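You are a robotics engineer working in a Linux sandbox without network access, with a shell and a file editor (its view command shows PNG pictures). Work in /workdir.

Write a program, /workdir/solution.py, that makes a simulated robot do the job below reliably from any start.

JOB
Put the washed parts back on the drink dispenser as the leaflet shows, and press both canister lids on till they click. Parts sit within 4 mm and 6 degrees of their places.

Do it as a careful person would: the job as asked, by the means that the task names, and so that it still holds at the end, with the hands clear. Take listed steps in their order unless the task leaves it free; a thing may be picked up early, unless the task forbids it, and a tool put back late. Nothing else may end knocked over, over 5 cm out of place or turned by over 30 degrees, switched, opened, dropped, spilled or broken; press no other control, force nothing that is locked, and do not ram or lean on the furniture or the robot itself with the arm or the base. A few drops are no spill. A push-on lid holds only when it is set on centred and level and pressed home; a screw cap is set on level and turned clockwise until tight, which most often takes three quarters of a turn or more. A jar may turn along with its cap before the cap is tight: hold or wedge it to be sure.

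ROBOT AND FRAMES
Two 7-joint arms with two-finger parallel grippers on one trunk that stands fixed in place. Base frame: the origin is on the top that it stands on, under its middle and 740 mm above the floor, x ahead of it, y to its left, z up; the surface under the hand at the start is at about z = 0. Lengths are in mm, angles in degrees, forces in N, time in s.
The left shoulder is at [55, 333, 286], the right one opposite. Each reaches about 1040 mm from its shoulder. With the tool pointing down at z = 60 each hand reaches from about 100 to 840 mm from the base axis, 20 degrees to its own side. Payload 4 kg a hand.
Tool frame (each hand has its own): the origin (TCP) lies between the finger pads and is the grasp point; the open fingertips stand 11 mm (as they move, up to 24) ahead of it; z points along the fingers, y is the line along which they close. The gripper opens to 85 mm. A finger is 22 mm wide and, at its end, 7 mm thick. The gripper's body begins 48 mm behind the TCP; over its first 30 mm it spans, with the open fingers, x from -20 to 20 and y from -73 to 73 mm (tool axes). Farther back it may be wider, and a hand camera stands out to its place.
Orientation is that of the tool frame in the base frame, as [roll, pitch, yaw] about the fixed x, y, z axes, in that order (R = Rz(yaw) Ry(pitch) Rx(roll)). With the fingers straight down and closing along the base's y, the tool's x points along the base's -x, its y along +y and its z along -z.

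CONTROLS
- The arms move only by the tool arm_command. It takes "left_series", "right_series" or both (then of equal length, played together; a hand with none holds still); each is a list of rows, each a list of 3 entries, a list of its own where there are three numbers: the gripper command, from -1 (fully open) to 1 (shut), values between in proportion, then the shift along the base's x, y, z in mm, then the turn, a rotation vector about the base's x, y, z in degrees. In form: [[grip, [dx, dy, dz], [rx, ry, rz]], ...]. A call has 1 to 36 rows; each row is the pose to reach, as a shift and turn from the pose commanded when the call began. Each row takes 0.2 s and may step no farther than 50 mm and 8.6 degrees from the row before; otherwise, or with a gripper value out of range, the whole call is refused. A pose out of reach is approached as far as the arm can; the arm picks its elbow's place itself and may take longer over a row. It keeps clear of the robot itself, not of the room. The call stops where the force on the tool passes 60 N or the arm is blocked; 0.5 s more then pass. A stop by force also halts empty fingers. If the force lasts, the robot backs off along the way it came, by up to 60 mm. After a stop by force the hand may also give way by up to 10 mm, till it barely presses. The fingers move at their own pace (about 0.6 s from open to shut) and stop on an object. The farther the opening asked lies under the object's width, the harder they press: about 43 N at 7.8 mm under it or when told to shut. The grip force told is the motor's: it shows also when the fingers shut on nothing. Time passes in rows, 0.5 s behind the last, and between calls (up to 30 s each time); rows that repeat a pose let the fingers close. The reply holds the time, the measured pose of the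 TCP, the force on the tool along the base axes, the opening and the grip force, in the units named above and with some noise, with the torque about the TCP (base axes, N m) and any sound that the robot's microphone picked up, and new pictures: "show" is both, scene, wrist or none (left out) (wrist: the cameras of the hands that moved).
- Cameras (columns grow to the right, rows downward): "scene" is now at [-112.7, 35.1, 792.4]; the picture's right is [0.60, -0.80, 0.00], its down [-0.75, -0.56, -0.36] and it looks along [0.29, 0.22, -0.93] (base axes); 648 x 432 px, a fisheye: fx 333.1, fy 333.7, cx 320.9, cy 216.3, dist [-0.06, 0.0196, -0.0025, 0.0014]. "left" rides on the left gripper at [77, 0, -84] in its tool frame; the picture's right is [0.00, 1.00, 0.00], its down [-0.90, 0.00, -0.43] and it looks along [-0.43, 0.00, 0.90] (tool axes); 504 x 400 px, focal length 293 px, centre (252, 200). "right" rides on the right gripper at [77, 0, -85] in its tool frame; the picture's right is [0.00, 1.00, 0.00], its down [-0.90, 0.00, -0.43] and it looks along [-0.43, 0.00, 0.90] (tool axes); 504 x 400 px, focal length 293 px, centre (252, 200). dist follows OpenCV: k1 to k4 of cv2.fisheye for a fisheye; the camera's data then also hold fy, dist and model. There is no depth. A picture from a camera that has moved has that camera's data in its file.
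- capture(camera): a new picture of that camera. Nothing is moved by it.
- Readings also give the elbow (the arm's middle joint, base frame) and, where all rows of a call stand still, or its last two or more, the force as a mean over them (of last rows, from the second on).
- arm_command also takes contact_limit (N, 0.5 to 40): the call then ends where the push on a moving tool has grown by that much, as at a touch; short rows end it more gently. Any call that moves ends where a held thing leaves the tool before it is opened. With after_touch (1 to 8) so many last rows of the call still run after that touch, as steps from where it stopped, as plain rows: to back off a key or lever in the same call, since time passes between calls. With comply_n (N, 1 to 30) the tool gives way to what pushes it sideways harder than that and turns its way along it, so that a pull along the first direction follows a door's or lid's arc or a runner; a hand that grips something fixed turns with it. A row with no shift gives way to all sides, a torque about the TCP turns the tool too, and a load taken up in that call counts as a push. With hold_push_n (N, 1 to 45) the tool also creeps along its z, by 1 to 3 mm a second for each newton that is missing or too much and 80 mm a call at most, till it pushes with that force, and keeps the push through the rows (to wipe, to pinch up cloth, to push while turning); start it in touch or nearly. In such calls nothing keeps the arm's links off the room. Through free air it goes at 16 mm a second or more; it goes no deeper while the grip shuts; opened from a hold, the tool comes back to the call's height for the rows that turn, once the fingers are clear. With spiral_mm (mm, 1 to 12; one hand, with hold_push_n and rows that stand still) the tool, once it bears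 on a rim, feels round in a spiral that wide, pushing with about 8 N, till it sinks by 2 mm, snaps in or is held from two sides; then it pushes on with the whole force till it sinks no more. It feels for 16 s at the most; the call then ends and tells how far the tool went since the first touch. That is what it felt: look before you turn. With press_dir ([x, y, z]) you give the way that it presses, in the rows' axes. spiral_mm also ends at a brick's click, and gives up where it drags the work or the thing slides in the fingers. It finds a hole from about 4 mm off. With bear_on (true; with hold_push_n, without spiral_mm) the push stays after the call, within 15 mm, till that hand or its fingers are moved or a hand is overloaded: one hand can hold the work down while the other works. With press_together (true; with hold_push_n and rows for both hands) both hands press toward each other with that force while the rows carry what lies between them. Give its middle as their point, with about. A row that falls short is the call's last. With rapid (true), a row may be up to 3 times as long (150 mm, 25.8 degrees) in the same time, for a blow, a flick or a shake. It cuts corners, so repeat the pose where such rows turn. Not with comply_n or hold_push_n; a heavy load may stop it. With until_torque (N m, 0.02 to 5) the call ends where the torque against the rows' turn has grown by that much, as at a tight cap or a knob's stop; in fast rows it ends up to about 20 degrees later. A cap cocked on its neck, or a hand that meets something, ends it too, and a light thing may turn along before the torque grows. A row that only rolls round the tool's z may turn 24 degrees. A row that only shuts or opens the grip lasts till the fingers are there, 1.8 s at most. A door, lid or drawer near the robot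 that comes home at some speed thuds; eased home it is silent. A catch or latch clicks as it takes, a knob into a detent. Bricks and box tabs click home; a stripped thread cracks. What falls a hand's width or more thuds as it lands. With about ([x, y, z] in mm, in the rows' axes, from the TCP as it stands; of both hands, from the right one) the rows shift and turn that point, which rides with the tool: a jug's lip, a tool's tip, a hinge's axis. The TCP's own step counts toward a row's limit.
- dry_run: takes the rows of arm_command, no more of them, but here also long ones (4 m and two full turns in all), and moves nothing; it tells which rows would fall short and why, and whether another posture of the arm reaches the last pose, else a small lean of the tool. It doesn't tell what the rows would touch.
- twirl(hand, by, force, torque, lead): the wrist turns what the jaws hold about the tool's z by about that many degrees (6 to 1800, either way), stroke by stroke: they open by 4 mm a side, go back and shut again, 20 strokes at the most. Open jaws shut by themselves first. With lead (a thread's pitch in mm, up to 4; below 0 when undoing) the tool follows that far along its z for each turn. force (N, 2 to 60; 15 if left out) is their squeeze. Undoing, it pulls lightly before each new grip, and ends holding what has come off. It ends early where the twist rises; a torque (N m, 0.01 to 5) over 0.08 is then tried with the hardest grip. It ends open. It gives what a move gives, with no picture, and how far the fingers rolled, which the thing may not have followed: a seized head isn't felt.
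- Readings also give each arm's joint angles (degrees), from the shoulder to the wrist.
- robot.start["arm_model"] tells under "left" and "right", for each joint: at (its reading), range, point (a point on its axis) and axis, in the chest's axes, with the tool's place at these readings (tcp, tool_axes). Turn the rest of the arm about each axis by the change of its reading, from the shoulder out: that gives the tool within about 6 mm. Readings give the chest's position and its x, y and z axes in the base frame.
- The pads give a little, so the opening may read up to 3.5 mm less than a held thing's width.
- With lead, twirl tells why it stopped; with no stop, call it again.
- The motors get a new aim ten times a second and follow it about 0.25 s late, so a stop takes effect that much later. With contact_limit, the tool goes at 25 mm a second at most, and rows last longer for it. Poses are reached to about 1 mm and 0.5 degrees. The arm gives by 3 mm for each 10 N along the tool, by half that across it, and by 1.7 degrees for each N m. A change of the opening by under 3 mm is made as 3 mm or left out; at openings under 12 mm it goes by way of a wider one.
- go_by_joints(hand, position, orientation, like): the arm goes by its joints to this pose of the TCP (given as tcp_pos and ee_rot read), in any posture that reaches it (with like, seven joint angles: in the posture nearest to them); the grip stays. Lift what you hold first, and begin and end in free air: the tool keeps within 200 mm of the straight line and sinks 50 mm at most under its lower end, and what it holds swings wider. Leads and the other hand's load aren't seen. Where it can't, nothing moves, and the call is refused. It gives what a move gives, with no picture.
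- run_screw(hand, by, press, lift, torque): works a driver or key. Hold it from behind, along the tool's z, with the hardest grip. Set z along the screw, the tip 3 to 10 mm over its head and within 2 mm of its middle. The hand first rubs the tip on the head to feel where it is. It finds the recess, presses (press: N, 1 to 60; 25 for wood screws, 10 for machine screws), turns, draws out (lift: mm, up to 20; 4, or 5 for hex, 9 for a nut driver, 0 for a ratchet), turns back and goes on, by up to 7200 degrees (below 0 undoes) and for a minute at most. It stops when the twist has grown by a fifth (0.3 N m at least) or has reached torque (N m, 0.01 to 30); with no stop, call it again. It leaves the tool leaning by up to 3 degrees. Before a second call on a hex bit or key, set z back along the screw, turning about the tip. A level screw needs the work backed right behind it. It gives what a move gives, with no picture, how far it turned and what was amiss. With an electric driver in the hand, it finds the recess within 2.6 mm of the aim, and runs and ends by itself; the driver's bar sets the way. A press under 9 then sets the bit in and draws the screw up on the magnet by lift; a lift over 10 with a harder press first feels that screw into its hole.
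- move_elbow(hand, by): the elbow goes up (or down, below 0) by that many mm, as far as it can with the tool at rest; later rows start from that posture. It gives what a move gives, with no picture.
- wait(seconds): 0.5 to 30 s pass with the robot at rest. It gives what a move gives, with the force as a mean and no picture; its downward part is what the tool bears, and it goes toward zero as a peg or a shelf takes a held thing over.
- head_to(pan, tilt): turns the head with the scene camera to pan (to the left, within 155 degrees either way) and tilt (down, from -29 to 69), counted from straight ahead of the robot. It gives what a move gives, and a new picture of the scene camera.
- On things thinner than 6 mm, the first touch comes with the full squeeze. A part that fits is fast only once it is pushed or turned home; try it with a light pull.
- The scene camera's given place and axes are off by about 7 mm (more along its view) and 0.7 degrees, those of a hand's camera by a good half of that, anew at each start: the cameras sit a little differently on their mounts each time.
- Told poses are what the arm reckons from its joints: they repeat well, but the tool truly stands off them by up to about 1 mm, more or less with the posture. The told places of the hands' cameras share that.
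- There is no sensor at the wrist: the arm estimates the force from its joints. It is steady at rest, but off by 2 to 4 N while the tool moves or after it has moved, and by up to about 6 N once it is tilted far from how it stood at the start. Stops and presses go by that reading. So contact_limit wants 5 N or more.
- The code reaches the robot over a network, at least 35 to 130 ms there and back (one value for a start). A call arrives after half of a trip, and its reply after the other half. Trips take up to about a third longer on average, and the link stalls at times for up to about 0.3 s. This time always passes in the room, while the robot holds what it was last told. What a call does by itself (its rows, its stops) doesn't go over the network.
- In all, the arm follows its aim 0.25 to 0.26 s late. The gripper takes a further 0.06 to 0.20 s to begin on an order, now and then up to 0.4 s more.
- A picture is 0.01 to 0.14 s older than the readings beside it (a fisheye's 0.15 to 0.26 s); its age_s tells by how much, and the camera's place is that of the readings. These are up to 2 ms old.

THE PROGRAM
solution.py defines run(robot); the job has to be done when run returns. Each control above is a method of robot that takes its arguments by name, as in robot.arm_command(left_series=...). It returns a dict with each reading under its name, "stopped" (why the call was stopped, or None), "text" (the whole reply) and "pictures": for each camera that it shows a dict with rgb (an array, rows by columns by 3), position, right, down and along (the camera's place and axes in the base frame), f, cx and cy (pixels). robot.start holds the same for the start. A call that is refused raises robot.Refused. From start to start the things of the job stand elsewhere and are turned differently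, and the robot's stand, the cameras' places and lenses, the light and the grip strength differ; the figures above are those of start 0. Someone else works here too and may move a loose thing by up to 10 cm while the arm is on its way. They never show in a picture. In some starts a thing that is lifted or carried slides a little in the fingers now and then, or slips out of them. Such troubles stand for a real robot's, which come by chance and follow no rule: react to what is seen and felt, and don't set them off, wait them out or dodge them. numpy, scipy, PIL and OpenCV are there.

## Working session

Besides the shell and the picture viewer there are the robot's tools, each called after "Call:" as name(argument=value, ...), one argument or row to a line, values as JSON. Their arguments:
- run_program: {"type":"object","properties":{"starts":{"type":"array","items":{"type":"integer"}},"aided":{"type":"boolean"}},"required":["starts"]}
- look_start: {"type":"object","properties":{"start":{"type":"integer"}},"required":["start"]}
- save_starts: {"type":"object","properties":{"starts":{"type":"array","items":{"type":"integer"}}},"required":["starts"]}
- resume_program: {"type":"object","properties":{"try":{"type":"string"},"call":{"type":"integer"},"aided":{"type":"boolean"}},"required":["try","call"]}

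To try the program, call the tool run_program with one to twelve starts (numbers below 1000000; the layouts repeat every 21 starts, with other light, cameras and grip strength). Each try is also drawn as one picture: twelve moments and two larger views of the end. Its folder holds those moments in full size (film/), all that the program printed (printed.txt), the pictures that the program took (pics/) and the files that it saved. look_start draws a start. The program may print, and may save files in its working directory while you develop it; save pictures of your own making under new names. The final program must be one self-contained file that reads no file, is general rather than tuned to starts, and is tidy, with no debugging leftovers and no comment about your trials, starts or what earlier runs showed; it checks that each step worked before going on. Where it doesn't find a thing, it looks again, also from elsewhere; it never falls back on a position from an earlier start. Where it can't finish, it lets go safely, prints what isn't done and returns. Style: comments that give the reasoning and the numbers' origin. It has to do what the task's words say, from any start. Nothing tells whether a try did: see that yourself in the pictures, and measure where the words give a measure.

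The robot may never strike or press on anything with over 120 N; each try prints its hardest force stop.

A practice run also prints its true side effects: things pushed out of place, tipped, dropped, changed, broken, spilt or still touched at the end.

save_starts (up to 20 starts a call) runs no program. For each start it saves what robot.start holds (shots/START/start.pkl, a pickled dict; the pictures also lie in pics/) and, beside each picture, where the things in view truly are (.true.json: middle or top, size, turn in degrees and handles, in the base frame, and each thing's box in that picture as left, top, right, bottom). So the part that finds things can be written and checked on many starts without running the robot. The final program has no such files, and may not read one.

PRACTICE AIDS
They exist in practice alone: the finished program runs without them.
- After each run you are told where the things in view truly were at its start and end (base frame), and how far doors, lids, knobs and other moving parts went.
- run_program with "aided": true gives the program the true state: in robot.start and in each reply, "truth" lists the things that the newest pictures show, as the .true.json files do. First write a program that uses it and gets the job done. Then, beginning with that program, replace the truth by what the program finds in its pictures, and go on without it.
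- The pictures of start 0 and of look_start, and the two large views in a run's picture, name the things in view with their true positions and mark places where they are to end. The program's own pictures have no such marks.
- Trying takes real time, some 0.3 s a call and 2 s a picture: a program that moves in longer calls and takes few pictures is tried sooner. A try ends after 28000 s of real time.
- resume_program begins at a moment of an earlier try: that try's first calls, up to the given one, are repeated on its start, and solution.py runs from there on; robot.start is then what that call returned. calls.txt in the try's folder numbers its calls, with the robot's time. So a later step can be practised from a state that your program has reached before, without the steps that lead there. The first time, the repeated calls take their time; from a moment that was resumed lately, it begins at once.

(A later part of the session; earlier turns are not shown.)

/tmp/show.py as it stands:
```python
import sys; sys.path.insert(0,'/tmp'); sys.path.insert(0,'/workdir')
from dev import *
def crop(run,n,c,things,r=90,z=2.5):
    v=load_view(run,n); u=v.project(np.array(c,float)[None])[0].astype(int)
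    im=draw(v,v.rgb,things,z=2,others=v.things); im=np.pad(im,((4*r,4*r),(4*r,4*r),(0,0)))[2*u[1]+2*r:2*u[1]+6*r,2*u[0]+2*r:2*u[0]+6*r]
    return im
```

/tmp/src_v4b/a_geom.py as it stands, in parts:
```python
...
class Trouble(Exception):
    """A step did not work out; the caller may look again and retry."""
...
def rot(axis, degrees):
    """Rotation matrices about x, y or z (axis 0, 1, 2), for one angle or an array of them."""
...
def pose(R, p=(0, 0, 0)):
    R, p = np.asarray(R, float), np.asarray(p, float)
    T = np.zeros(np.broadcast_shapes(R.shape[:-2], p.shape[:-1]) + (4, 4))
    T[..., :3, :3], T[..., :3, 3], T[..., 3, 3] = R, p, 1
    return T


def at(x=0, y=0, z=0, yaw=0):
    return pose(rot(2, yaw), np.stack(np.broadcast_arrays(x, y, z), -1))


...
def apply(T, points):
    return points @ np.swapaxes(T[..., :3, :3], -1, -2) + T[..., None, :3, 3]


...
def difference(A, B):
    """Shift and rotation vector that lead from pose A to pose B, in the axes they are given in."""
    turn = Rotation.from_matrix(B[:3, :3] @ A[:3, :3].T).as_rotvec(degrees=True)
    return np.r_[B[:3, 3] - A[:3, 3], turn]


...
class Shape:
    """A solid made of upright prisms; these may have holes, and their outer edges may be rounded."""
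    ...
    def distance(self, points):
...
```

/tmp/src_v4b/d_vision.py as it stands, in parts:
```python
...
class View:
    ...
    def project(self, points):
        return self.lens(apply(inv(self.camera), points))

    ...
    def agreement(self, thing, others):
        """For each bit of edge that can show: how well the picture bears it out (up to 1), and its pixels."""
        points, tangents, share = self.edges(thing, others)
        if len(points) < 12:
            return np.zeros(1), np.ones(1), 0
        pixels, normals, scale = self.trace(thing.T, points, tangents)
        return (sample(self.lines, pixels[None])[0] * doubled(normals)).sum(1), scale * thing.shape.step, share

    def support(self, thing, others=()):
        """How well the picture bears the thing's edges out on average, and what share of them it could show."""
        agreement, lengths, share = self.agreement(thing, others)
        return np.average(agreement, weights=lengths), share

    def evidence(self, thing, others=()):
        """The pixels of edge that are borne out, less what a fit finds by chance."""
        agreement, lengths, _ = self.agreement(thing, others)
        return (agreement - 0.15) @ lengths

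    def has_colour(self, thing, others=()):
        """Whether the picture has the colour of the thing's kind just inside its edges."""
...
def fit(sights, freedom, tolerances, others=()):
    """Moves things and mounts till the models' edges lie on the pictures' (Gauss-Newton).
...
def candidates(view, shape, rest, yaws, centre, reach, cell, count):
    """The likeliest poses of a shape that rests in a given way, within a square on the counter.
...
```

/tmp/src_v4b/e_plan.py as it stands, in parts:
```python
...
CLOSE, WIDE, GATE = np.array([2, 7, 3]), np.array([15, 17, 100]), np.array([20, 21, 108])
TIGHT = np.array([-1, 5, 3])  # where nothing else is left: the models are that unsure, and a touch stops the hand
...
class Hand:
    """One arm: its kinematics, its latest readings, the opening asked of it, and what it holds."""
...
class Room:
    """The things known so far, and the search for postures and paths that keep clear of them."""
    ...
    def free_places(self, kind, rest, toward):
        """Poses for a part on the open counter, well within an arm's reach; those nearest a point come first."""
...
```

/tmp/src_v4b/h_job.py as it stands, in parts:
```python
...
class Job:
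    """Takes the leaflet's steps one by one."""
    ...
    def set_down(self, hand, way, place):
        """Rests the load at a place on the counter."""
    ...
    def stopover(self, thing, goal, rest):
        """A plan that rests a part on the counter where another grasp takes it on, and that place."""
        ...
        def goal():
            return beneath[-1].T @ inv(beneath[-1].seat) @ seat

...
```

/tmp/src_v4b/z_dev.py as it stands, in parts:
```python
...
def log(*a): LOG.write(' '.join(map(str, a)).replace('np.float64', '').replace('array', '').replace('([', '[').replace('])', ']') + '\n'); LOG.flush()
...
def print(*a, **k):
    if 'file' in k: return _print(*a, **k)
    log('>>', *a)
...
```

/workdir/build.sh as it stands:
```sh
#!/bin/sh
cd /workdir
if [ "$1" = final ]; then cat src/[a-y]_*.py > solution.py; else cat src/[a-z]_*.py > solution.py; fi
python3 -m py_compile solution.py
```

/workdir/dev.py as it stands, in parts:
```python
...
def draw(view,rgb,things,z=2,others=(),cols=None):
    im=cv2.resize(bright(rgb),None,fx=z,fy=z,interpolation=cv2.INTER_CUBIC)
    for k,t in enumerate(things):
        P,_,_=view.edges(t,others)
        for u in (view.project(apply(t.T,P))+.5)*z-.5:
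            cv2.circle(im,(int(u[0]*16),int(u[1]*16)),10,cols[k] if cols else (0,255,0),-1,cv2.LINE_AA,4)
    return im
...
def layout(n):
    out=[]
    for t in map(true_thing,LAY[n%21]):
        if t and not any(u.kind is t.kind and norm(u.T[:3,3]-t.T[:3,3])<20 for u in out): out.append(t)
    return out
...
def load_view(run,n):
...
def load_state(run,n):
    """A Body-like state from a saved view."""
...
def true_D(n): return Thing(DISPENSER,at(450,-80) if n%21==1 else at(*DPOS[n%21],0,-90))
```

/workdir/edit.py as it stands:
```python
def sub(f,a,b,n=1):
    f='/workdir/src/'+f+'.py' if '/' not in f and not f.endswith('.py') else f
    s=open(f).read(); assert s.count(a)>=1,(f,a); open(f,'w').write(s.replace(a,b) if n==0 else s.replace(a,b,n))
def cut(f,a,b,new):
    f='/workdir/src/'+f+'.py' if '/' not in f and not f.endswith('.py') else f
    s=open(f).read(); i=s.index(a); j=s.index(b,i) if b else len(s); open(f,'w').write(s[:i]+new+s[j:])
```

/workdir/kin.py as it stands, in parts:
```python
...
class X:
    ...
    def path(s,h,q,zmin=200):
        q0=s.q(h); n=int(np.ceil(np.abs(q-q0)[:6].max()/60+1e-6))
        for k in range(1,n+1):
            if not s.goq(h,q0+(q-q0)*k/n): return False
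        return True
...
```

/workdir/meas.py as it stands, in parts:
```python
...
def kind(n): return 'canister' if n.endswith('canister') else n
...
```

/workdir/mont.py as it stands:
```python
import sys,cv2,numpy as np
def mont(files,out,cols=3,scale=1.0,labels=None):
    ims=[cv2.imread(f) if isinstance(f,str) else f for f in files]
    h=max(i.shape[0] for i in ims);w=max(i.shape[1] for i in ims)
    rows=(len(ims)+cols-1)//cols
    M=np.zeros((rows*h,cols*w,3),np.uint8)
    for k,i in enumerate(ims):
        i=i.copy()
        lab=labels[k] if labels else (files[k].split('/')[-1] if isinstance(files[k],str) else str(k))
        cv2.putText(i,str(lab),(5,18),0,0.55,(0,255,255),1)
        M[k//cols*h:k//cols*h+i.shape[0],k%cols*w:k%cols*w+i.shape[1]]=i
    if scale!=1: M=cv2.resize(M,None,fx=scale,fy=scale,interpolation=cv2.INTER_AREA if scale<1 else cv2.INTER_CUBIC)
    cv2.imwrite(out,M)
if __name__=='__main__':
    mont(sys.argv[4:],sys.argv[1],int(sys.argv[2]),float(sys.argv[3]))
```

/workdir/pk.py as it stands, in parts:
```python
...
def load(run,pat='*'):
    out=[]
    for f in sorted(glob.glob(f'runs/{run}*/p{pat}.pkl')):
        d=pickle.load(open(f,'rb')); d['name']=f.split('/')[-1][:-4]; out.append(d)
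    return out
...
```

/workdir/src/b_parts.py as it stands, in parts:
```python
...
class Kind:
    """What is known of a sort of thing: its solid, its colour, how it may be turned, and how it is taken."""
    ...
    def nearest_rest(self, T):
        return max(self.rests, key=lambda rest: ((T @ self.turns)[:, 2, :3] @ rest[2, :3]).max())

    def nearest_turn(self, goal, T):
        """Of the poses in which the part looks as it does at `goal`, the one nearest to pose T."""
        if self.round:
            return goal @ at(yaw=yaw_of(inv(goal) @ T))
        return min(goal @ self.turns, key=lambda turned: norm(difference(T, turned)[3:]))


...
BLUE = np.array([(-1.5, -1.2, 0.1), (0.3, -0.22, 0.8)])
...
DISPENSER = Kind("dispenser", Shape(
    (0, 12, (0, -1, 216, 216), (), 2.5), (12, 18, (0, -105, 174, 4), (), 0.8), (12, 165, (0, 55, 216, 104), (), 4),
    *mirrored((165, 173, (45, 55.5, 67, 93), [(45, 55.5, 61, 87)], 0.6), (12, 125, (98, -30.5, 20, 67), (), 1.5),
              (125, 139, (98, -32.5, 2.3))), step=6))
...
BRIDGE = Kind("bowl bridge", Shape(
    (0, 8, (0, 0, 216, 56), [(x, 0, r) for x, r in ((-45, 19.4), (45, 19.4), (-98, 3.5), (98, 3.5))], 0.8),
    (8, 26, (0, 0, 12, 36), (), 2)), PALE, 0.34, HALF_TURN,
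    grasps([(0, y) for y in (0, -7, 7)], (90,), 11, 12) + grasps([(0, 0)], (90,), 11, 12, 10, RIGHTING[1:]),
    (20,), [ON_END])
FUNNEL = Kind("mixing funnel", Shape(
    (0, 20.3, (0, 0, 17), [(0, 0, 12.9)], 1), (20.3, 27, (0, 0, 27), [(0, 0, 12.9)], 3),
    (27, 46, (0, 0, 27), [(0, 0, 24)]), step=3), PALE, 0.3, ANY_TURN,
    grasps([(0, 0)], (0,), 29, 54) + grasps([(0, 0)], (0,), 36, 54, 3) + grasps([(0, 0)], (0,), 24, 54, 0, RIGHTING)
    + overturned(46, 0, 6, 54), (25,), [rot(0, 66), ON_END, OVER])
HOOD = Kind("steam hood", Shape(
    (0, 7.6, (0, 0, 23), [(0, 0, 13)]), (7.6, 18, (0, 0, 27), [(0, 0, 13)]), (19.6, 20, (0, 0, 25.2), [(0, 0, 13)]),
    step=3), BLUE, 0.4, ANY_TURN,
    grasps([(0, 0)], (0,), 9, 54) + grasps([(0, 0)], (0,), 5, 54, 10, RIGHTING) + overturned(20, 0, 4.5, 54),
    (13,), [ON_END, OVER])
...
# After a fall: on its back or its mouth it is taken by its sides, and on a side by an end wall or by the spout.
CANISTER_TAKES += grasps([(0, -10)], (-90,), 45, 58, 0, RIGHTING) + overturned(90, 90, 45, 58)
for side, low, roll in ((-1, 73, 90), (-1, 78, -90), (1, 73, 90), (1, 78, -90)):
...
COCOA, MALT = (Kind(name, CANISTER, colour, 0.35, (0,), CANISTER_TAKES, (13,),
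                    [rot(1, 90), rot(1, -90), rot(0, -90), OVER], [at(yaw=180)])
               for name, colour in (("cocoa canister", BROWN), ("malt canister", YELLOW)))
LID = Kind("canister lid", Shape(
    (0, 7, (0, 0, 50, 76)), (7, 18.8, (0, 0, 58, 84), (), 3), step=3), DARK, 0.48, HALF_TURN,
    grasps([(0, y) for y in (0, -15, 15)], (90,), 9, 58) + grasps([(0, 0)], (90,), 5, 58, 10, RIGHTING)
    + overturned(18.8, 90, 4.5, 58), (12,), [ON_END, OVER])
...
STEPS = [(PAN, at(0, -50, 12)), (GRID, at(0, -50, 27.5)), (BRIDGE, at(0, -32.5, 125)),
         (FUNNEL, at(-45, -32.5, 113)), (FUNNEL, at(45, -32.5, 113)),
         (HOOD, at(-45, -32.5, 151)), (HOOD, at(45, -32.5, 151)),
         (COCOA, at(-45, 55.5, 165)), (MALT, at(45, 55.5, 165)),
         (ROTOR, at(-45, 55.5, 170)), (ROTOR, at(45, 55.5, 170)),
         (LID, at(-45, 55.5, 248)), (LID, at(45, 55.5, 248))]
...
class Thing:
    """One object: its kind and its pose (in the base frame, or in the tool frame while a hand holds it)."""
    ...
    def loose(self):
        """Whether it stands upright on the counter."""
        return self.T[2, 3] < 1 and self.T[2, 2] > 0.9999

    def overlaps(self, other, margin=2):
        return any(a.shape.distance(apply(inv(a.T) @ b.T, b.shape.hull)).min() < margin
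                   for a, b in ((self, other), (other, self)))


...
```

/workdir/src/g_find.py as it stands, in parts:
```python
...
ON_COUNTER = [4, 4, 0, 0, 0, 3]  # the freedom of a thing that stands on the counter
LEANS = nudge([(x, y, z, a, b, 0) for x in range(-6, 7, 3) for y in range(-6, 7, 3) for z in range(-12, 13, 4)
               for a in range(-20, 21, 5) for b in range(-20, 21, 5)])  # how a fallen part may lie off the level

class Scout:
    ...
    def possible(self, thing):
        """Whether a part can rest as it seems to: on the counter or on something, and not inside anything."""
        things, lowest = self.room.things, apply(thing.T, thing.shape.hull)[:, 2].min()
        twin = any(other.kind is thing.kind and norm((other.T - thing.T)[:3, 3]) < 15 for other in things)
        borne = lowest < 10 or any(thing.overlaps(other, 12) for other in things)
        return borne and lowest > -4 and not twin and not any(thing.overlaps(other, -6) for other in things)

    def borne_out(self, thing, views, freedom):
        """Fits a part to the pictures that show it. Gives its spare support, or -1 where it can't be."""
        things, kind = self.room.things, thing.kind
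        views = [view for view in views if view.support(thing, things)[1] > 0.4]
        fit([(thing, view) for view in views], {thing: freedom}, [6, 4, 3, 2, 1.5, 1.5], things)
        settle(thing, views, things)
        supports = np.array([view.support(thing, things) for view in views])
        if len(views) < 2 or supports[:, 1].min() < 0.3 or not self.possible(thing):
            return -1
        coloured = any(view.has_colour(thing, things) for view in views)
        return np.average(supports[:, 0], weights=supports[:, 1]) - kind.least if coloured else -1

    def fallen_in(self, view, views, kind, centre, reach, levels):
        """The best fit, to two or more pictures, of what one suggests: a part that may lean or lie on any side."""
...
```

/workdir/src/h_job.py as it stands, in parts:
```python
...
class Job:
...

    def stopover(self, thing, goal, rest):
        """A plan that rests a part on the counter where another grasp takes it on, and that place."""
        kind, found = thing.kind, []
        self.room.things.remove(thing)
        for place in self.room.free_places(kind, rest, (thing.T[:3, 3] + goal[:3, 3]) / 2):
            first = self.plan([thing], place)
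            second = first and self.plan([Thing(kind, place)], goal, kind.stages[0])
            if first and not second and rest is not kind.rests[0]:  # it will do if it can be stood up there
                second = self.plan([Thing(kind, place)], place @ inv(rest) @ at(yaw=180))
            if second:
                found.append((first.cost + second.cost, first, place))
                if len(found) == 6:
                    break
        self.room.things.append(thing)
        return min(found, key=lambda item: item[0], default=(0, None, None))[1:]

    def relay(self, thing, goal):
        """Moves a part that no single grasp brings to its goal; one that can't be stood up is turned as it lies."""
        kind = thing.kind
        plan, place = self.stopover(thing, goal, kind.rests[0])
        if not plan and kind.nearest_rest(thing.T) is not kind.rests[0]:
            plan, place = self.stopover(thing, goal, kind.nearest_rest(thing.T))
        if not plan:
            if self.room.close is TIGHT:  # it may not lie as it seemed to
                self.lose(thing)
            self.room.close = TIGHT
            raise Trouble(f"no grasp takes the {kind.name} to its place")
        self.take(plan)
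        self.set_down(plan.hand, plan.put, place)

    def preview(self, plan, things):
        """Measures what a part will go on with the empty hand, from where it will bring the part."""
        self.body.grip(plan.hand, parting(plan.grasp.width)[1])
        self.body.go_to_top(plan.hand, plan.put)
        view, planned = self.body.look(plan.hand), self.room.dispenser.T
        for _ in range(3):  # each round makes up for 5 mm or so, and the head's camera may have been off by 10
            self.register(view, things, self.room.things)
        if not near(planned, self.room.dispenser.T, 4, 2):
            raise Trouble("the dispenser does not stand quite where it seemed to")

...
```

View /workdir/v/m.png

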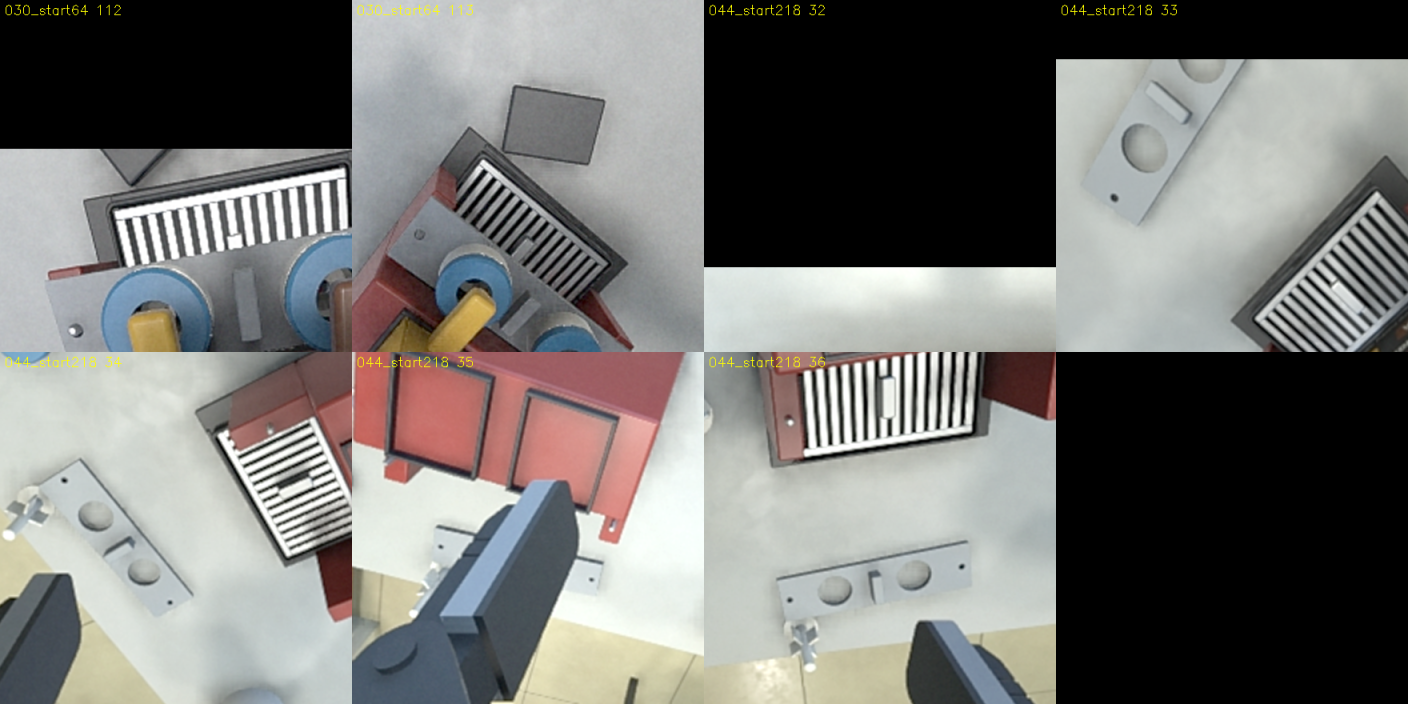

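```bash
cd /workdir; python3 - <<'E'
from edit import *
sub('g_find','''        if len(views) < 2 or supports[:, 1].min() < 0.3 or not self.possible(thing):
            return -1
        coloured = any(view.has_colour(thing, things) for view in views)
        return np.average(supports[:, 0], weights=supports[:, 1]) - kind.least if coloured else -1
''','''        if len(views) < 2 or supports[:, 1].min() < 0.3 or not any(view.has_colour(thing, things) for view in views):
            return -1
        spare = np.average(supports[:, 0], weights=supports[:, 1]) - kind.least
        if spare < -0.05 or not self.possible(thing):
            return -1
        # Edges of other things that show where it would hide them speak against it.
        shining = sum(view.evidence(other, things) - view.evidence(other, [*things, thing])
                      for view in views for other in things if thing.overlaps(other, 100))
        return spare - max(shining, 0) / sum(view.agreement(thing, things)[1].sum() for view in views)
''')
sub('g_find','''for a in range(-20, 21, 5) for b in range(-20, 21, 5)])''','''for a in range(-24, 25, 6) for b in range(-24, 25, 6)])''')
E
(time python3 /tmp/replay.py '030_start64|044_start218 bowl|044_start216|044_start210 p|044_start215 d|044_start217 cup') 2>&1 | cut -c1-170
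```

```text
NONE 030_start64 canister lid v112 2/2 views 40s 
ok 044_start210 powder rotor v99 2/6 views 10s [350.9 366.2 291.8] tilt 0 true [351.0, 366.0, 292.0] 0
ok 044_start215 drip pan v11 2/2 views 11s [335.3  33.5  18.8] tilt 9 true [334.0, 35.0, 22.0] 11
NONE 044_start216 steam hood v56 6/6 views 112s 
ok 044_start217 cup grid v22 2/2 views 15s [292.6 390.3  24.8] tilt 10 true [292.0, 390.0, 24.0] 10
ok 044_start218 bowl bridge v32 6/6 views 106s [ 54.6 655.8  13. ] tilt 0 true [56.0, 657.0, 16.0] 5

real	2m43.661s
user	4m31.691s
sys	0m27.952s
```

```bash
cd /workdir; python3 - <<'E'
import sys; sys.path.insert(0,'/tmp')
from show import *
run='044_start216'; b=load_state(run,56); sc=b.scout; things=b.room.things
views=[load_view(run,n) for n in range(56,62)]
print([(t.kind.name,t.T[:3,3].round()) for t in things if t.kind is HOOD],[(t['centre'],t['tilt']) for t in views[0].truth if 'hood' in t['name']])
best=[]
for yaw in range(0,360,30):
    R=rot(2,yaw)@rot(0,152); t=Thing(HOOD,pose(R,np.array([245,597,20])-R[:,2]*10))
    w=sc.borne_out(t,views,[6]*6); best.append((np.mean([v.support(t,things)[0] for v in views]),w,t))
s,w,t=max(best,key=lambda x:x[0]); print(s,w,[np.round(v.support(t,things),2) for v in views],sc.possible(t),t.T[:3,2],t.T[:3,3],apply(t.T,t.shape.hull)[:,2].min())
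for v in views:
    print(sc.fallen_in(v,views,HOOD,np.array([256,552.]),150,[0,28])[0],[(round(float(s),2),T[:3,3]) for s,T in candidates(v,HOOD.shape,at(z=0)@HOOD.rests[2],[0],(256,552),150,3,3)])
mont([crop(run,n,(245,597,20),[t],r=50) for n in range(56,62)],'v/m.png',6,1.2,list(range(56,62)))
E
```

```text
[('steam hood', array([232., 554.,  -0.]))] [([245.0, 597.0, 20.0], 152), ([231.0, 553.0, 10.0], 0)]
0.37504168910359265 -1 [array([0.3, 1. ]), array([0.3, 1. ]), array([0.3, 1. ]), array([0.3, 1. ]), array([0.4, 1. ]), array([0.6, 0.2])] True [-0.  -0.5 -0.9] [245.4 601.7  28.8] 0.8183309779631607
0 [(0.21, array([229., 552.,  20.])), (0.21, array([241., 594.,  20.])), (0.08, array([349., 528.,  20.]))]
0 [(0.33, array([232., 555.,  20.])), (0.22, array([247., 600.,  20.])), (0.16, array([250., 408.,  20.]))]
0 [(0.34, array([232., 555.,  20.])), (0.2, array([250., 402.,  20.])), (0.19, array([244., 597.,  20.]))]
0 [(0.3, array([232., 552.,  20.])), (0.17, array([241., 597.,  20.])), (0.12, array([325., 567.,  20.]))]
0 [(0.3, array([229., 552.,  20.])), (0.22, array([241., 597.,  20.])), (0.14, array([385., 558.,  20.]))]
0 [(0.21, array([397., 408.,  20.])), (0.2, array([397., 561.,  20.])), (0.19, array([196., 411.,  20.]))]
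```

View /workdir/v/m.png

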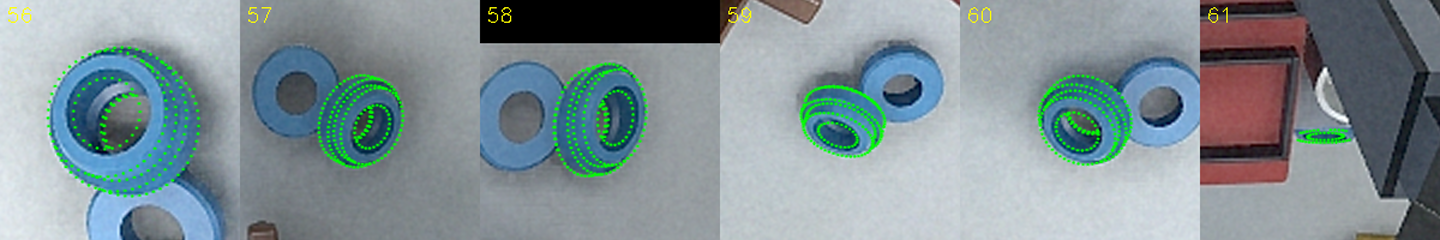

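```bash
cd /workdir; python3 - <<'E'
import sys; sys.path.insert(0,'/tmp')
from show import *
def zoom(run,n,c,things,r=40,z=6):
    v=load_view(run,n); u=v.project(np.array(c,float)[None])[0].astype(int)
    im=draw(v,v.rgb,things,z=z,others=[]); return np.pad(im,((z*r,z*r),(z*r,z*r),(0,0)))[z*u[1]:z*(u[1]+2*r),z*u[0]:z*(u[0]+2*r)]
ims=[zoom('044_start216',n,(245,597,20),[]) for n in (56,58,59)]+[zoom('044_start215',n,(225,567,27),[]) for n in (58,59,60)]
mont(ims,'v/m.png',3,1.0,[56,58,59,58,59,60])
E
```

```text
(no output)
```

View /workdir/v/m.png

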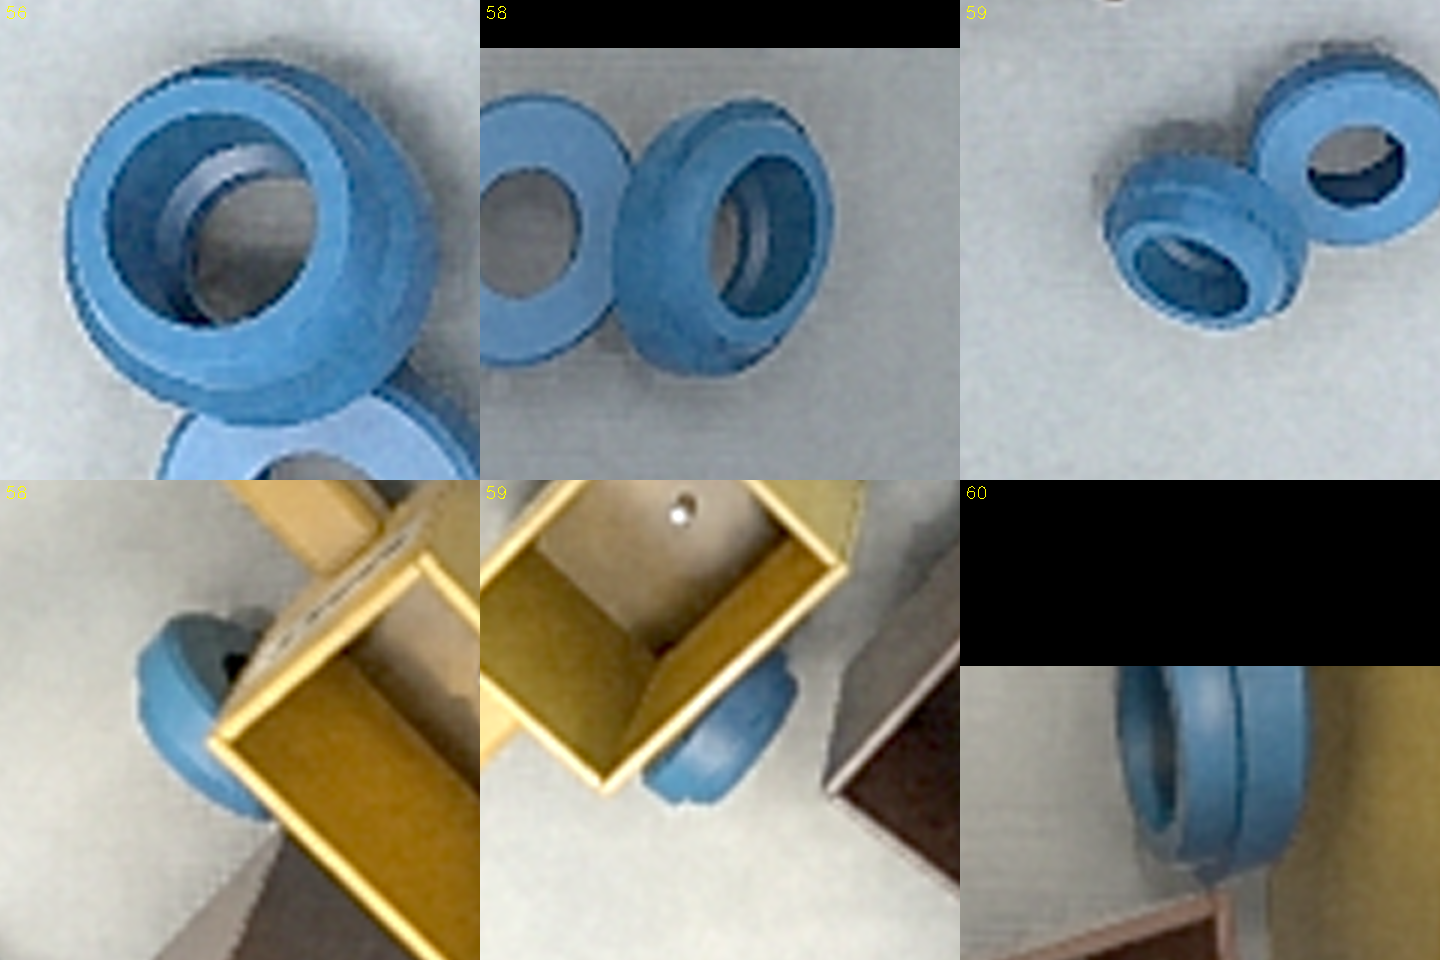

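```bash
cd /workdir; cat > /tmp/t80.py <<'E'
import sys; sys.path.insert(0,'/tmp')
from show import *
sets=[]
run='044_start216'; b=load_state(run,56); things=b.room.things
views=[load_view(run,n) for n in range(56,61)]
R=rot(2,0)@rot(0,152); sets.append(('over',views,pose(R,(245.4,601.7,28.8)),[6]*6,things))
up=[t for t in things if t.kind is HOOD][0]; sets.append(('up',views,up.T,ON_COUNTER,[t for t in things if t is not up]))
held=[];loose=[]
for run in ('044_start210','044_start214','044_start217','044_start219','041_start9'):
    for n in range(40,90):
        try: v=load_view(run,n)
        except: continue
        if v.held is not None and v.held.kind is HOOD and len([h for h in held if h[0]==run])<3: held.append((run,v))
        elif v.side!='scene' and v.held is None:
            for t in v.things:
                if t.kind is HOOD and t.loose and norm(v.eye-t.T[:3,3])<330 and v.support(t,v.things)[1]>.7 and len([h for h in loose if h[0]==run])<3: loose.append((run,v,t))
for r,v in held: sets.append(('held',[v],v.held.T,[.5,.5,.5,.05,.05,.05],v.things))
for r,v,t in loose: sets.append(('loose',[v],t.T,ON_COUNTER,[x for x in v.things if x is not t]))
def score(shape):
    k=Kind('h',shape); out={}
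    for name,vs,T,fr,th in sets:
        t=Thing(k,T); fit([(t,v) for v in vs],{t:fr},[4,3,2,1.5,1.5],th)
        out.setdefault(name,[]).append(np.mean([v.support(t,th)[0] for v in vs]))
        if name=='held': out.setdefault('dz',[]).append(difference(T,t.T)[2]); out.setdefault('dxy',[]).append(norm(difference(T,t.T)[:2]))
    return {n:round(float(np.mean(x)),3) for n,x in out.items()}
print('old',score(HOOD.shape))
for r0,h in itertools.product((19.5,20.5,21.5),(15,16,17)):
    print(r0,h,score(Shape((0,7.6,(0,0,r0),[(0,0,h)]),(7.6,18,(0,0,27),[(0,0,h)]),(19.6,20,(0,0,25.2),[(0,0,13)]),step=3)))
for r0,h in ((20.5,16),):
  for z in (16,17,18):
    print(r0,h,z,score(Shape((0,7.6,(0,0,r0),[(0,0,h)]),(7.6,18,(0,0,27),[(0,0,h)]),(z,20,(0,0,25.2),[(0,0,13)]),step=3)))
E
python3 /tmp/t80.py
```

```text
old {'over': 0.345, 'up': 0.541, 'held': 0.54, 'dz': -0.086, 'dxy': 0.121, 'loose': 0.608}
19.5 15 {'over': 0.39, 'up': 0.54, 'held': 0.58, 'dz': -0.075, 'dxy': 0.122, 'loose': 0.631}
19.5 16 {'over': 0.403, 'up': 0.544, 'held': 0.594, 'dz': -0.108, 'dxy': 0.116, 'loose': 0.641}
19.5 17 {'over': 0.366, 'up': 0.542, 'held': 0.574, 'dz': -0.119, 'dxy': 0.115, 'loose': 0.628}
20.5 15 {'over': 0.418, 'up': 0.54, 'held': 0.58, 'dz': -0.075, 'dxy': 0.122, 'loose': 0.63}
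20.5 16 {'over': 0.425, 'up': 0.544, 'held': 0.594, 'dz': -0.108, 'dxy': 0.116, 'loose': 0.639}
20.5 17 {'over': 0.382, 'up': 0.542, 'held': 0.574, 'dz': -0.119, 'dxy': 0.115, 'loose': 0.627}
21.5 15 {'over': 0.424, 'up': 0.54, 'held': 0.581, 'dz': -0.077, 'dxy': 0.12, 'loose': 0.632}
21.5 16 {'over': 0.433, 'up': 0.544, 'held': 0.595, 'dz': -0.11, 'dxy': 0.115, 'loose': 0.641}
21.5 17 {'over': 0.389, 'up': 0.542, 'held': 0.575, 'dz': -0.12, 'dxy': 0.114, 'loose': 0.628}
20.5 16 16 {'over': 0.44, 'up': 0.547, 'held': 0.597, 'dz': -0.126, 'dxy': 0.103, 'loose': 0.637}
20.5 16 17 {'over': 0.44, 'up': 0.554, 'held': 0.571, 'dz': -0.16, 'dxy': 0.101, 'loose': 0.633}
20.5 16 18 {'over': 0.421, 'up': 0.551, 'held': 0.507, 'dz': -0.141, 'dxy': 0.106, 'loose': 0.59}
```

```bash
cd /workdir; python3 - <<'E'
from edit import *
sub('b_parts','''    (0, 7.6, (0, 0, 23), [(0, 0, 13)]), (7.6, 18, (0, 0, 27), [(0, 0, 13)]), (19.6, 20, (0, 0, 25.2), [(0, 0, 13)]),
    step=3), BLUE''','''    (0, 7.6, (0, 0, 21), [(0, 0, 15.8)]), (7.6, 18, (0, 0, 27), [(0, 0, 15.8)]), (16, 20, (0, 0, 25.2), [(0, 0, 13)]),
    step=3), BLUE''')
sub('b_parts','''    def nearest_turn(self, goal, T):''','''    def better_rests(self, rest):
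        return [other for other in self.rests if other[2, 2] > rest[2, 2] + 0.5]

    def nearest_turn(self, goal, T):''')
cut('h_job','    def stopover','    def preview','''    def stopover(self, thing, goal, rest):
        """A plan that rests a part on the counter where another grasp takes it on or rights it, and that place."""
        kind, found = thing.kind, []
        self.room.things.remove(thing)
        for place in self.room.free_places(kind, rest, (thing.T[:3, 3] + goal[:3, 3]) / 2):
            first = self.plan([thing], place)
            onward = [(goal, kind.stages[0])]
            onward += [(place @ inv(rest) @ at(yaw=180) @ better, 30) for better in kind.better_rests(rest)]
            second = first and next(filter(None, (self.plan([Thing(kind, place)], *end) for end in onward)), None)
            if second:
                found.append((first.cost + second.cost, first, place))
                if len(found) == 6:
                    break
        self.room.things.append(thing)
        return min(found, key=lambda item: item[0], default=(0, None, None))[1:]

    def relay(self, thing, goal):
        """Moves a part that no single grasp brings to its goal, and turns it as far upright as one grasp can."""
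        lying = thing.kind.nearest_rest(thing.T)
        for rest in (*thing.kind.better_rests(lying), lying):
            plan, place = self.stopover(thing, goal, rest)
            if plan:
                self.take(plan)
                return self.set_down(plan.hand, plan.put, place)
        if self.room.close is TIGHT:  # it may not lie as it seemed to
            self.lose(thing)
        self.room.close = TIGHT
        raise Trouble(f"no grasp takes the {thing.kind.name} to its place")

''')
E
cat > /tmp/t81.py <<'E'
__import__('sys').path.insert(0,'/workdir')
from dev import *
from multiprocessing import Pool
# stress: the wanted part lies in one of its rests; how many moves bring it home?
class J(Job):
    def __init__(s,room,H): s.room=room; s.body=type('B',(),dict(hands=H))
    def take(s,plan): s.first=plan
    def deliver(s,h,way,goal): return s.first.thing
    def lose(s,t): pass
want=eval(sys.argv[3])
def one(n):
    rng=np.random.default_rng(n+int(sys.argv[2]))
    st=pickle.load(open(f'shots/{n}/start.pkl','rb')); H=[Hand(st,s) for s in ('left','right')]; H[0].other,H[1].other=H[1],H[0]
    room=Room(); room.things=[t for t in layout(n) if t.kind is not DISPENSER]+[true_D(n)]; room.floor=0
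    room.dispenser=room.things[-1]; job=J(room,H); out=[]; done=set()
    for kind,seat in STEPS:
        c=[t for t in room.things if t.kind is kind and t.seat is None]; goal=room.dispenser.T@seat
        if not c: t=Thing(kind,goal); t.seat=seat; room.things.append(t); continue
        t=c[0]; T0=t.T
        for r in (want.get(kind,()) if kind not in done else ()):
            rest=kind.rests[r]
            for _ in range(80):
                u=rng.uniform(0,1)**2; p=T0[:2,3]*(1-u)+goal[:2,3]*u+rng.normal(0,45,2)
                t.T=at(*p,0,rng.uniform(0,360))@rest
                P=apply(t.T,t.shape.hull)
                if room.distance(P,0,t).min()>5 and norm(P[:,None,:2]-[(0,0),(55,333),(55,-333)],axis=2).min()>65: break
            else: continue
            t1=time.time(); T1=t.T; room.close=CLOSE; how=[]
            for _ in range(5):
                if job.plan([t],goal,kind.stages[0]): how.append('home'); break
                try: job.relay(t,goal); how.append(str(round(float(np.degrees(np.arccos(np.clip(t.T[2,2],-1,1)))))))
                except Trouble:
                    how.append('x')
                    if how.count('x')==2: break
            print(n,kind.name,r,' '.join(how),f'{time.time()-t1:.0f}s',T1[:2,3],flush=True)
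        done.add(kind); t.T=goal; t.seat=seat
with Pool(2) as p: p.map(one,eval(sys.argv[1]),1)
E
timeout 570 python3 /tmp/t81.py '[0,3,5,12]' 1 '{HOOD:[1,2],LID:[1,2],FUNNEL:[3],COCOA:[4],BRIDGE:[1]}'
```

```text
0 bowl bridge 1 0 home 7s [420.2 142.2]
3 bowl bridge 1 x x 18s [322.3 447.6]
0 mixing funnel 3 66 home 23s [472.  360.6]
0 steam hood 1 0 home 6s [244.8 686.9]
0 steam hood 2 90 home 19s [222.6 758.2]
0 cocoa canister 4 x x 26s [325.6 450.8]
3 mixing funnel 3 180 66 home 76s [328.  875.1]
3 steam hood 1 home 0s [122.1 785.1]
0 canister lid 1 90 home 19s [135.7 176.7]
3 steam hood 2 90 home 11s [ 95.2 784.8]
0 canister lid 2 90 home 19s [177.3  56.8]
3 cocoa canister 4 x x 29s [359.4 812.2]
3 canister lid 1 home 0s [505.2 206.5]
5 bowl bridge 1 x x 23s [374.1 202.4]
3 canister lid 2 90 home 12s [511.1 304. ]
5 mixing funnel 3 66 home 14s [101.2 692.3]
12 bowl bridge 1 x 0 home 11s [111.  491.7]
12 mixing funnel 3 66 home 12s [539.6 863.8]
12 steam hood 1 home 0s [105.5 691.9]
12 steam hood 2 90 home 13s [ 35.1 705.5]
12 cocoa canister 4 x x 32s [287.1 690.8]
12 canister lid 1 home 0s [449.6  18.5]
12 canister lid 2 90 home 15s [349.9 228.2]
5 steam hood 1 x x 117s [215.8 499.9]
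5 steam hood 2 90 home 22s [238.7 683.5]
5 cocoa canister 4 x 90 home 21s [316.6 539.5]
5 canister lid 1 90 home 15s [538.4  -9.7]
5 canister lid 2 90 0 home 20s [355.4 154.7]
```

```bash
cd /workdir; sed -i 's/overturned(90, 90, 45, 58)/overturned(90, 90, 58, 58)/' src/b_parts.py; timeout 570 python3 /tmp/t81.py '[0,3,5,12,7,9]' 2 '{COCOA:[4],BRIDGE:[1]}'
```

```text
3 bowl bridge 1 home 0s [306.9 459.6]
0 bowl bridge 1 0 home 6s [398.   63.4]
0 cocoa canister 4 90 home 16s [313.1 521.7]
3 cocoa canister 4 x x 31s [402.6 819.6]
5 bowl bridge 1 x x 11s [280.7 199.1]
12 bowl bridge 1 x x 14s [388.4 376.2]
12 cocoa canister 4 x 90 home 31s [332.5 698.1]
7 bowl bridge 1 home 0s [233.4 374.8]
5 cocoa canister 4 x x 50s [304.8 515.3]
9 bowl bridge 1 0 home 6s [364.8 128.4]
7 cocoa canister 4 90 home 14s [217.9 789. ]
9 cocoa canister 4 x x 25s [282.6 537.1]
```

```bash
cd /workdir; cat > /tmp/z_flip.py <<'E'

# dev only: some parts are laid on edge or upside down first, and then forgotten
RNG = np.random.default_rng()
FLIPS = {BRIDGE: [1], FUNNEL: [2, 3], HOOD: [[1], [1, 2]][RNG.integers(4) > 0], COCOA: [3, 4], LID: [[1], [1, 2]][RNG.integers(4) > 0]}
_step = Job.step
def step(self, kind, seat):
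    try:
        things = [t for t in self.room.things if t.kind is kind and t.seat is None]
        todo = FLIPS.pop(kind, ())
        for r in todo:
            thing = things[0]; self.room.things.remove(thing); plan = None
            places = self.room.free_places(kind, kind.rests[r], thing.T[:3, 3])
            for place in places[RNG.permutation(len(places))]:
                plan = self.plan([thing], place)
                if plan: break
            self.room.things.append(thing)
            if not plan: log('>> no flip', kind.name, r); break
            self.take(plan); self.set_down(plan.hand, plan.put, place); things = [self.room.things[-1]]
            log('>> LAID', kind.name, r, place[:3, 3])
        if todo:
            self.lose(things[0]); things[0].T = at(*(things[0].T[:2, 3] + RNG.normal(0, 30, 2)), 120)
            log('>> FORCED DROP', kind.name)
    except Trouble as e: log('>> flip trouble', e)
    return _step(self, kind, seat)
Job.step = step
E
cat /tmp/z_dev_clean.py /tmp/z_flip.py > src/z_dev.py; ./build.sh; cat sm.sh so.sh
```

```text
#!/bin/bash
# sm.sh RUNPREFIX : troubles of each start
for d in runs/$1_start*; do echo "== $d"; grep -E "^>>|REFUSED|Error|Traceback" $d/log.txt | grep -v -E "trials|below|sits|peck 0 0 short|^>> pressed .* 1$" | sed -e 's/position.*like.*}//' | cut -c1-150 | uniq -c | head -${2:-14}; done
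#!/bin/bash
# so.sh RUN : forced drops and what came of them
for d in runs/$1_start*; do echo "== $d"; ./lg.sh $(basename $d) "^>>|^fallen|Error" | sed -e 's/^fallen [0-9.]*s 0.0 None/f-/' -e 's/^fallen [0-9.]*s \([0-9.]*\) .*, \([0-9]*\)))$/f\1\/\2°/' -e 's/^fallen [0-9.]*s \([0-9.]*\) .*None)$/f\1\/?/' -e 's/>> //' -e 's/FORCED DROP/\nDROP/' -e 's/^the [a-z]* \([a-z]*\) slipped out/slip/' -e 's/the [a-z]* [a-z]* is not where it was/moved/' | cut -c1-70 | uniq | tr '\n' ';' | sed -e 's/;;/\n  /g'; echo; done
```

Call:
run_program(
  starts=[0,7,12],
  aided=true,
)

```text
start 0: the program crashed; ended at 0 s after 0 calls; force stops 0; side effects: none; picture: runs/045_start0/film.png
truly, at the start (base frame, mm): drip pan middle [199.0, -92.0, 12.0], turned 12.0 degrees; cup grid middle [376.0, -175.0, 11.0], turned -105.0 degrees; bowl bridge middle [435.0, 66.0, 13.0], turned 101.0 degrees; mixing funnel middle [475.0, 389.0, 23.0], turned -139.0 degrees; steam hood middle [229.0, 833.0, 10.0], turned -103.0 degrees; cocoa canister middle [366.0, 490.0, 45.0], turned 93.0 degrees; powder rotor middle [349.0, 664.0, 37.0], turned 2.0 degrees; mixing funnel middle [121.0, 616.0, 23.0], turned -30.0 degrees; steam hood middle [258.0, 656.0, 10.0], turned -124.0 degrees; malt canister middle [185.0, 498.0, 45.0], turned -52.0 degrees; powder rotor middle [407.0, 593.0, 37.0], turned 117.0 degrees; canister lid middle [165.0, 101.0, 10.0], turned -37.0 degrees; canister lid middle [189.0, -250.0, 10.0], turned 43.0 degrees; leaflet middle [625.0, 37.0, 133.0], turned -96.0 degrees; drink dispenser middle [270.0, 300.0, 87.0], turned -90.0 degrees
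truly, at the end (base frame, mm): drip pan middle [199.0, -92.0, 12.0], turned 12.0 degrees; cup grid middle [376.0, -175.0, 11.0], turned -105.0 degrees; bowl bridge middle [435.0, 66.0, 13.0], turned 101.0 degrees; mixing funnel middle [475.0, 389.0, 23.0], turned -139.0 degrees; steam hood middle [229.0, 833.0, 10.0], turned -103.0 degrees; cocoa canister middle [366.0, 490.0, 45.0], turned 93.0 degrees; powder rotor middle [349.0, 664.0, 37.0], turned 2.0 degrees; mixing funnel middle [121.0, 616.0, 23.0], turned -30.0 degrees; steam hood middle [258.0, 656.0, 10.0], turned -124.0 degrees; malt canister middle [185.0, 498.0, 45.0], turned -52.0 degrees; powder rotor middle [407.0, 593.0, 37.0], turned 117.0 degrees; canister lid middle [165.0, 101.0, 10.0], turned -37.0 degrees; canister lid middle [189.0, -250.0, 10.0], turned 43.0 degrees; leaflet middle [625.0, 37.0, 133.0], turned -96.0 degrees; drink dispenser middle [270.0, 300.0, 87.0], turned -90.0 degrees
Traceback (most recent call last):
  File "solution.py", line 1941, in <module>
    FLIPS = {BRIDGE: [1], FUNNEL: [2, 3], HOOD: [[1], [1, 2]][RNG.integers(4) > 0], COCOA: [3, 4], LID: [[1], [1, 2]][RNG.integers(4) > 0]}
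                                                ~~~~~~~~~~~~~^^^^^^^^^^^^^^^^^^^^^
TypeError: list indices must be integers or slices, not numpy.bool

start 7: the program crashed; ended at 0 s after 0 calls; force stops 0; side effects: none; picture: runs/045_start7/film.png
truly, at the start (base frame, mm): drip pan middle [214.0, 173.0, 12.0], turned -6.0 degrees; cup grid middle [228.0, 319.0, 11.0], turned -3.0 degrees; bowl bridge middle [224.0, 430.0, 13.0], turned 172.0 degrees; mixing funnel middle [503.0, 861.0, 23.0], turned -43.0 degrees; cocoa canister middle [233.0, 941.0, 45.0], turned 153.0 degrees; powder rotor middle [236.0, 1082.0, 37.0], turned 56.0 degrees; mixing funnel middle [52.0, 832.0, 23.0], turned -100.0 degrees; malt canister middle [461.0, 612.0, 45.0], turned 3.0 degrees; powder rotor middle [101.0, 1031.0, 37.0], turned -128.0 degrees; canister lid middle [412.0, 166.0, 10.0], turned -91.0 degrees; canister lid middle [153.0, 31.0, 10.0], turned -100.0 degrees; tiffin lid middle [315.0, -48.0, 10.0], turned -90.0 degrees; drink dispenser middle [270.0, 600.0, 87.0], turned -90.0 degrees; leaflet middle [654.0, 349.0, 133.0], turned -90.0 degrees; medium tiffin tin middle [213.0, -145.0, 24.0], turned -90.0 degrees; tiffin handle middle [308.0, -215.0, 21.0], turned -90.0 degrees
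truly, at the end (base frame, mm): drip pan middle [214.0, 173.0, 12.0], turned -6.0 degrees; cup grid middle [228.0, 319.0, 11.0], turned -3.0 degrees; bowl bridge middle [224.0, 430.0, 13.0], turned 172.0 degrees; mixing funnel middle [503.0, 861.0, 23.0], turned -43.0 degrees; cocoa canister middle [233.0, 941.0, 45.0], turned 153.0 degrees; powder rotor middle [236.0, 1082.0, 37.0], turned 56.0 degrees; mixing funnel middle [52.0, 832.0, 23.0], turned -100.0 degrees; malt canister middle [461.0, 612.0, 45.0], turned 3.0 degrees; powder rotor middle [101.0, 1031.0, 37.0], turned -128.0 degrees; canister lid middle [412.0, 166.0, 10.0], turned -91.0 degrees; canister lid middle [153.0, 31.0, 10.0], turned -100.0 degrees; tiffin lid middle [315.0, -48.0, 10.0], turned -90.0 degrees; drink dispenser middle [270.0, 600.0, 87.0], turned -90.0 degrees; leaflet middle [654.0, 349.0, 133.0], turned -90.0 degrees; medium tiffin tin middle [213.0, -145.0, 24.0], turned -90.0 degrees; tiffin handle middle [308.0, -215.0, 21.0], turned -90.0 degrees
Traceback (most recent call last):
  File "solution.py", line 1941, in <module>
    FLIPS = {BRIDGE: [1], FUNNEL: [2, 3], HOOD: [[1], [1, 2]][RNG.integers(4) > 0], COCOA: [3, 4], LID: [[1], [1, 2]][RNG.integers(4) > 0]}
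                                                ~~~~~~~~~~~~~^^^^^^^^^^^^^^^^^^^^^
TypeError: list indices must be integers or slices, not numpy.bool

start 12: the program crashed; ended at 0 s after 0 calls; force stops 0; side effects: none; picture: runs/045_start12/film.png
truly, at the start (base frame, mm): drip pan middle [208.0, 137.0, 12.0], turned 60.0 degrees; cup grid middle [131.0, -70.0, 11.0], turned -77.0 degrees; bowl bridge middle [285.0, 296.0, 13.0], turned 2.0 degrees; mixing funnel middle [524.0, 783.0, 23.0], turned -24.0 degrees; steam hood middle [72.0, 661.0, 10.0], turned -80.0 degrees; cocoa canister middle [242.0, 665.0, 45.0], turned -92.0 degrees; powder rotor middle [318.0, 853.0, 37.0], turned -163.0 degrees; mixing funnel middle [491.0, 636.0, 23.0], turned -57.0 degrees; steam hood middle [277.0, 937.0, 10.0], turned 30.0 degrees; malt canister middle [236.0, 758.0, 45.0], turned -78.0 degrees; powder rotor middle [425.0, 746.0, 37.0], turned -88.0 degrees; canister lid middle [399.0, -10.0, 10.0], turned 26.0 degrees; canister lid middle [426.0, 146.0, 10.0], turned -105.0 degrees; leaflet middle [603.0, 149.0, 133.0], turned -92.0 degrees; tiffin lid middle [315.0, -148.0, 10.0], turned -90.0 degrees
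truly, at the end (base frame, mm): drip pan middle [208.0, 137.0, 12.0], turned 60.0 degrees; cup grid middle [131.0, -70.0, 11.0], turned -77.0 degrees; bowl bridge middle [285.0, 296.0, 13.0], turned 2.0 degrees; mixing funnel middle [524.0, 783.0, 23.0], turned -24.0 degrees; steam hood middle [72.0, 661.0, 10.0], turned -80.0 degrees; cocoa canister middle [242.0, 665.0, 45.0], turned -92.0 degrees; powder rotor middle [318.0, 853.0, 37.0], turned -163.0 degrees; mixing funnel middle [491.0, 636.0, 23.0], turned -57.0 degrees; steam hood middle [277.0, 937.0, 10.0], turned 30.0 degrees; malt canister middle [236.0, 758.0, 45.0], turned -78.0 degrees; powder rotor middle [425.0, 746.0, 37.0], turned -88.0 degrees; canister lid middle [399.0, -10.0, 10.0], turned 26.0 degrees; canister lid middle [426.0, 146.0, 10.0], turned -105.0 degrees; leaflet middle [603.0, 149.0, 133.0], turned -92.0 degrees; tiffin lid middle [315.0, -148.0, 10.0], turned -90.0 degrees
Traceback (most recent call last):
  File "solution.py", line 1941, in <module>
    FLIPS = {BRIDGE: [1], FUNNEL: [2, 3], HOOD: [[1], [1, 2]][RNG.integers(4) > 0], COCOA: [3, 4], LID: [[1], [1, 2]][RNG.integers(4) > 0]}
                                                ~~~~~~~~~~~~~^^^^^^^^^^^^^^^^^^^^^
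TypeError: list indices must be integers or slices, not numpy.bool
```

```bash
cd /workdir; sed -i 's/\[RNG.integers(4) > 0\]/[int(RNG.integers(4) > 0)]/g' /tmp/z_flip.py; cat /tmp/z_dev_clean.py /tmp/z_flip.py > src/z_dev.py; ./build.sh; cd /tmp && python3 -c "import runpy; print(len(runpy.run_path('/workdir/solution.py')))"
```

```text
145
```

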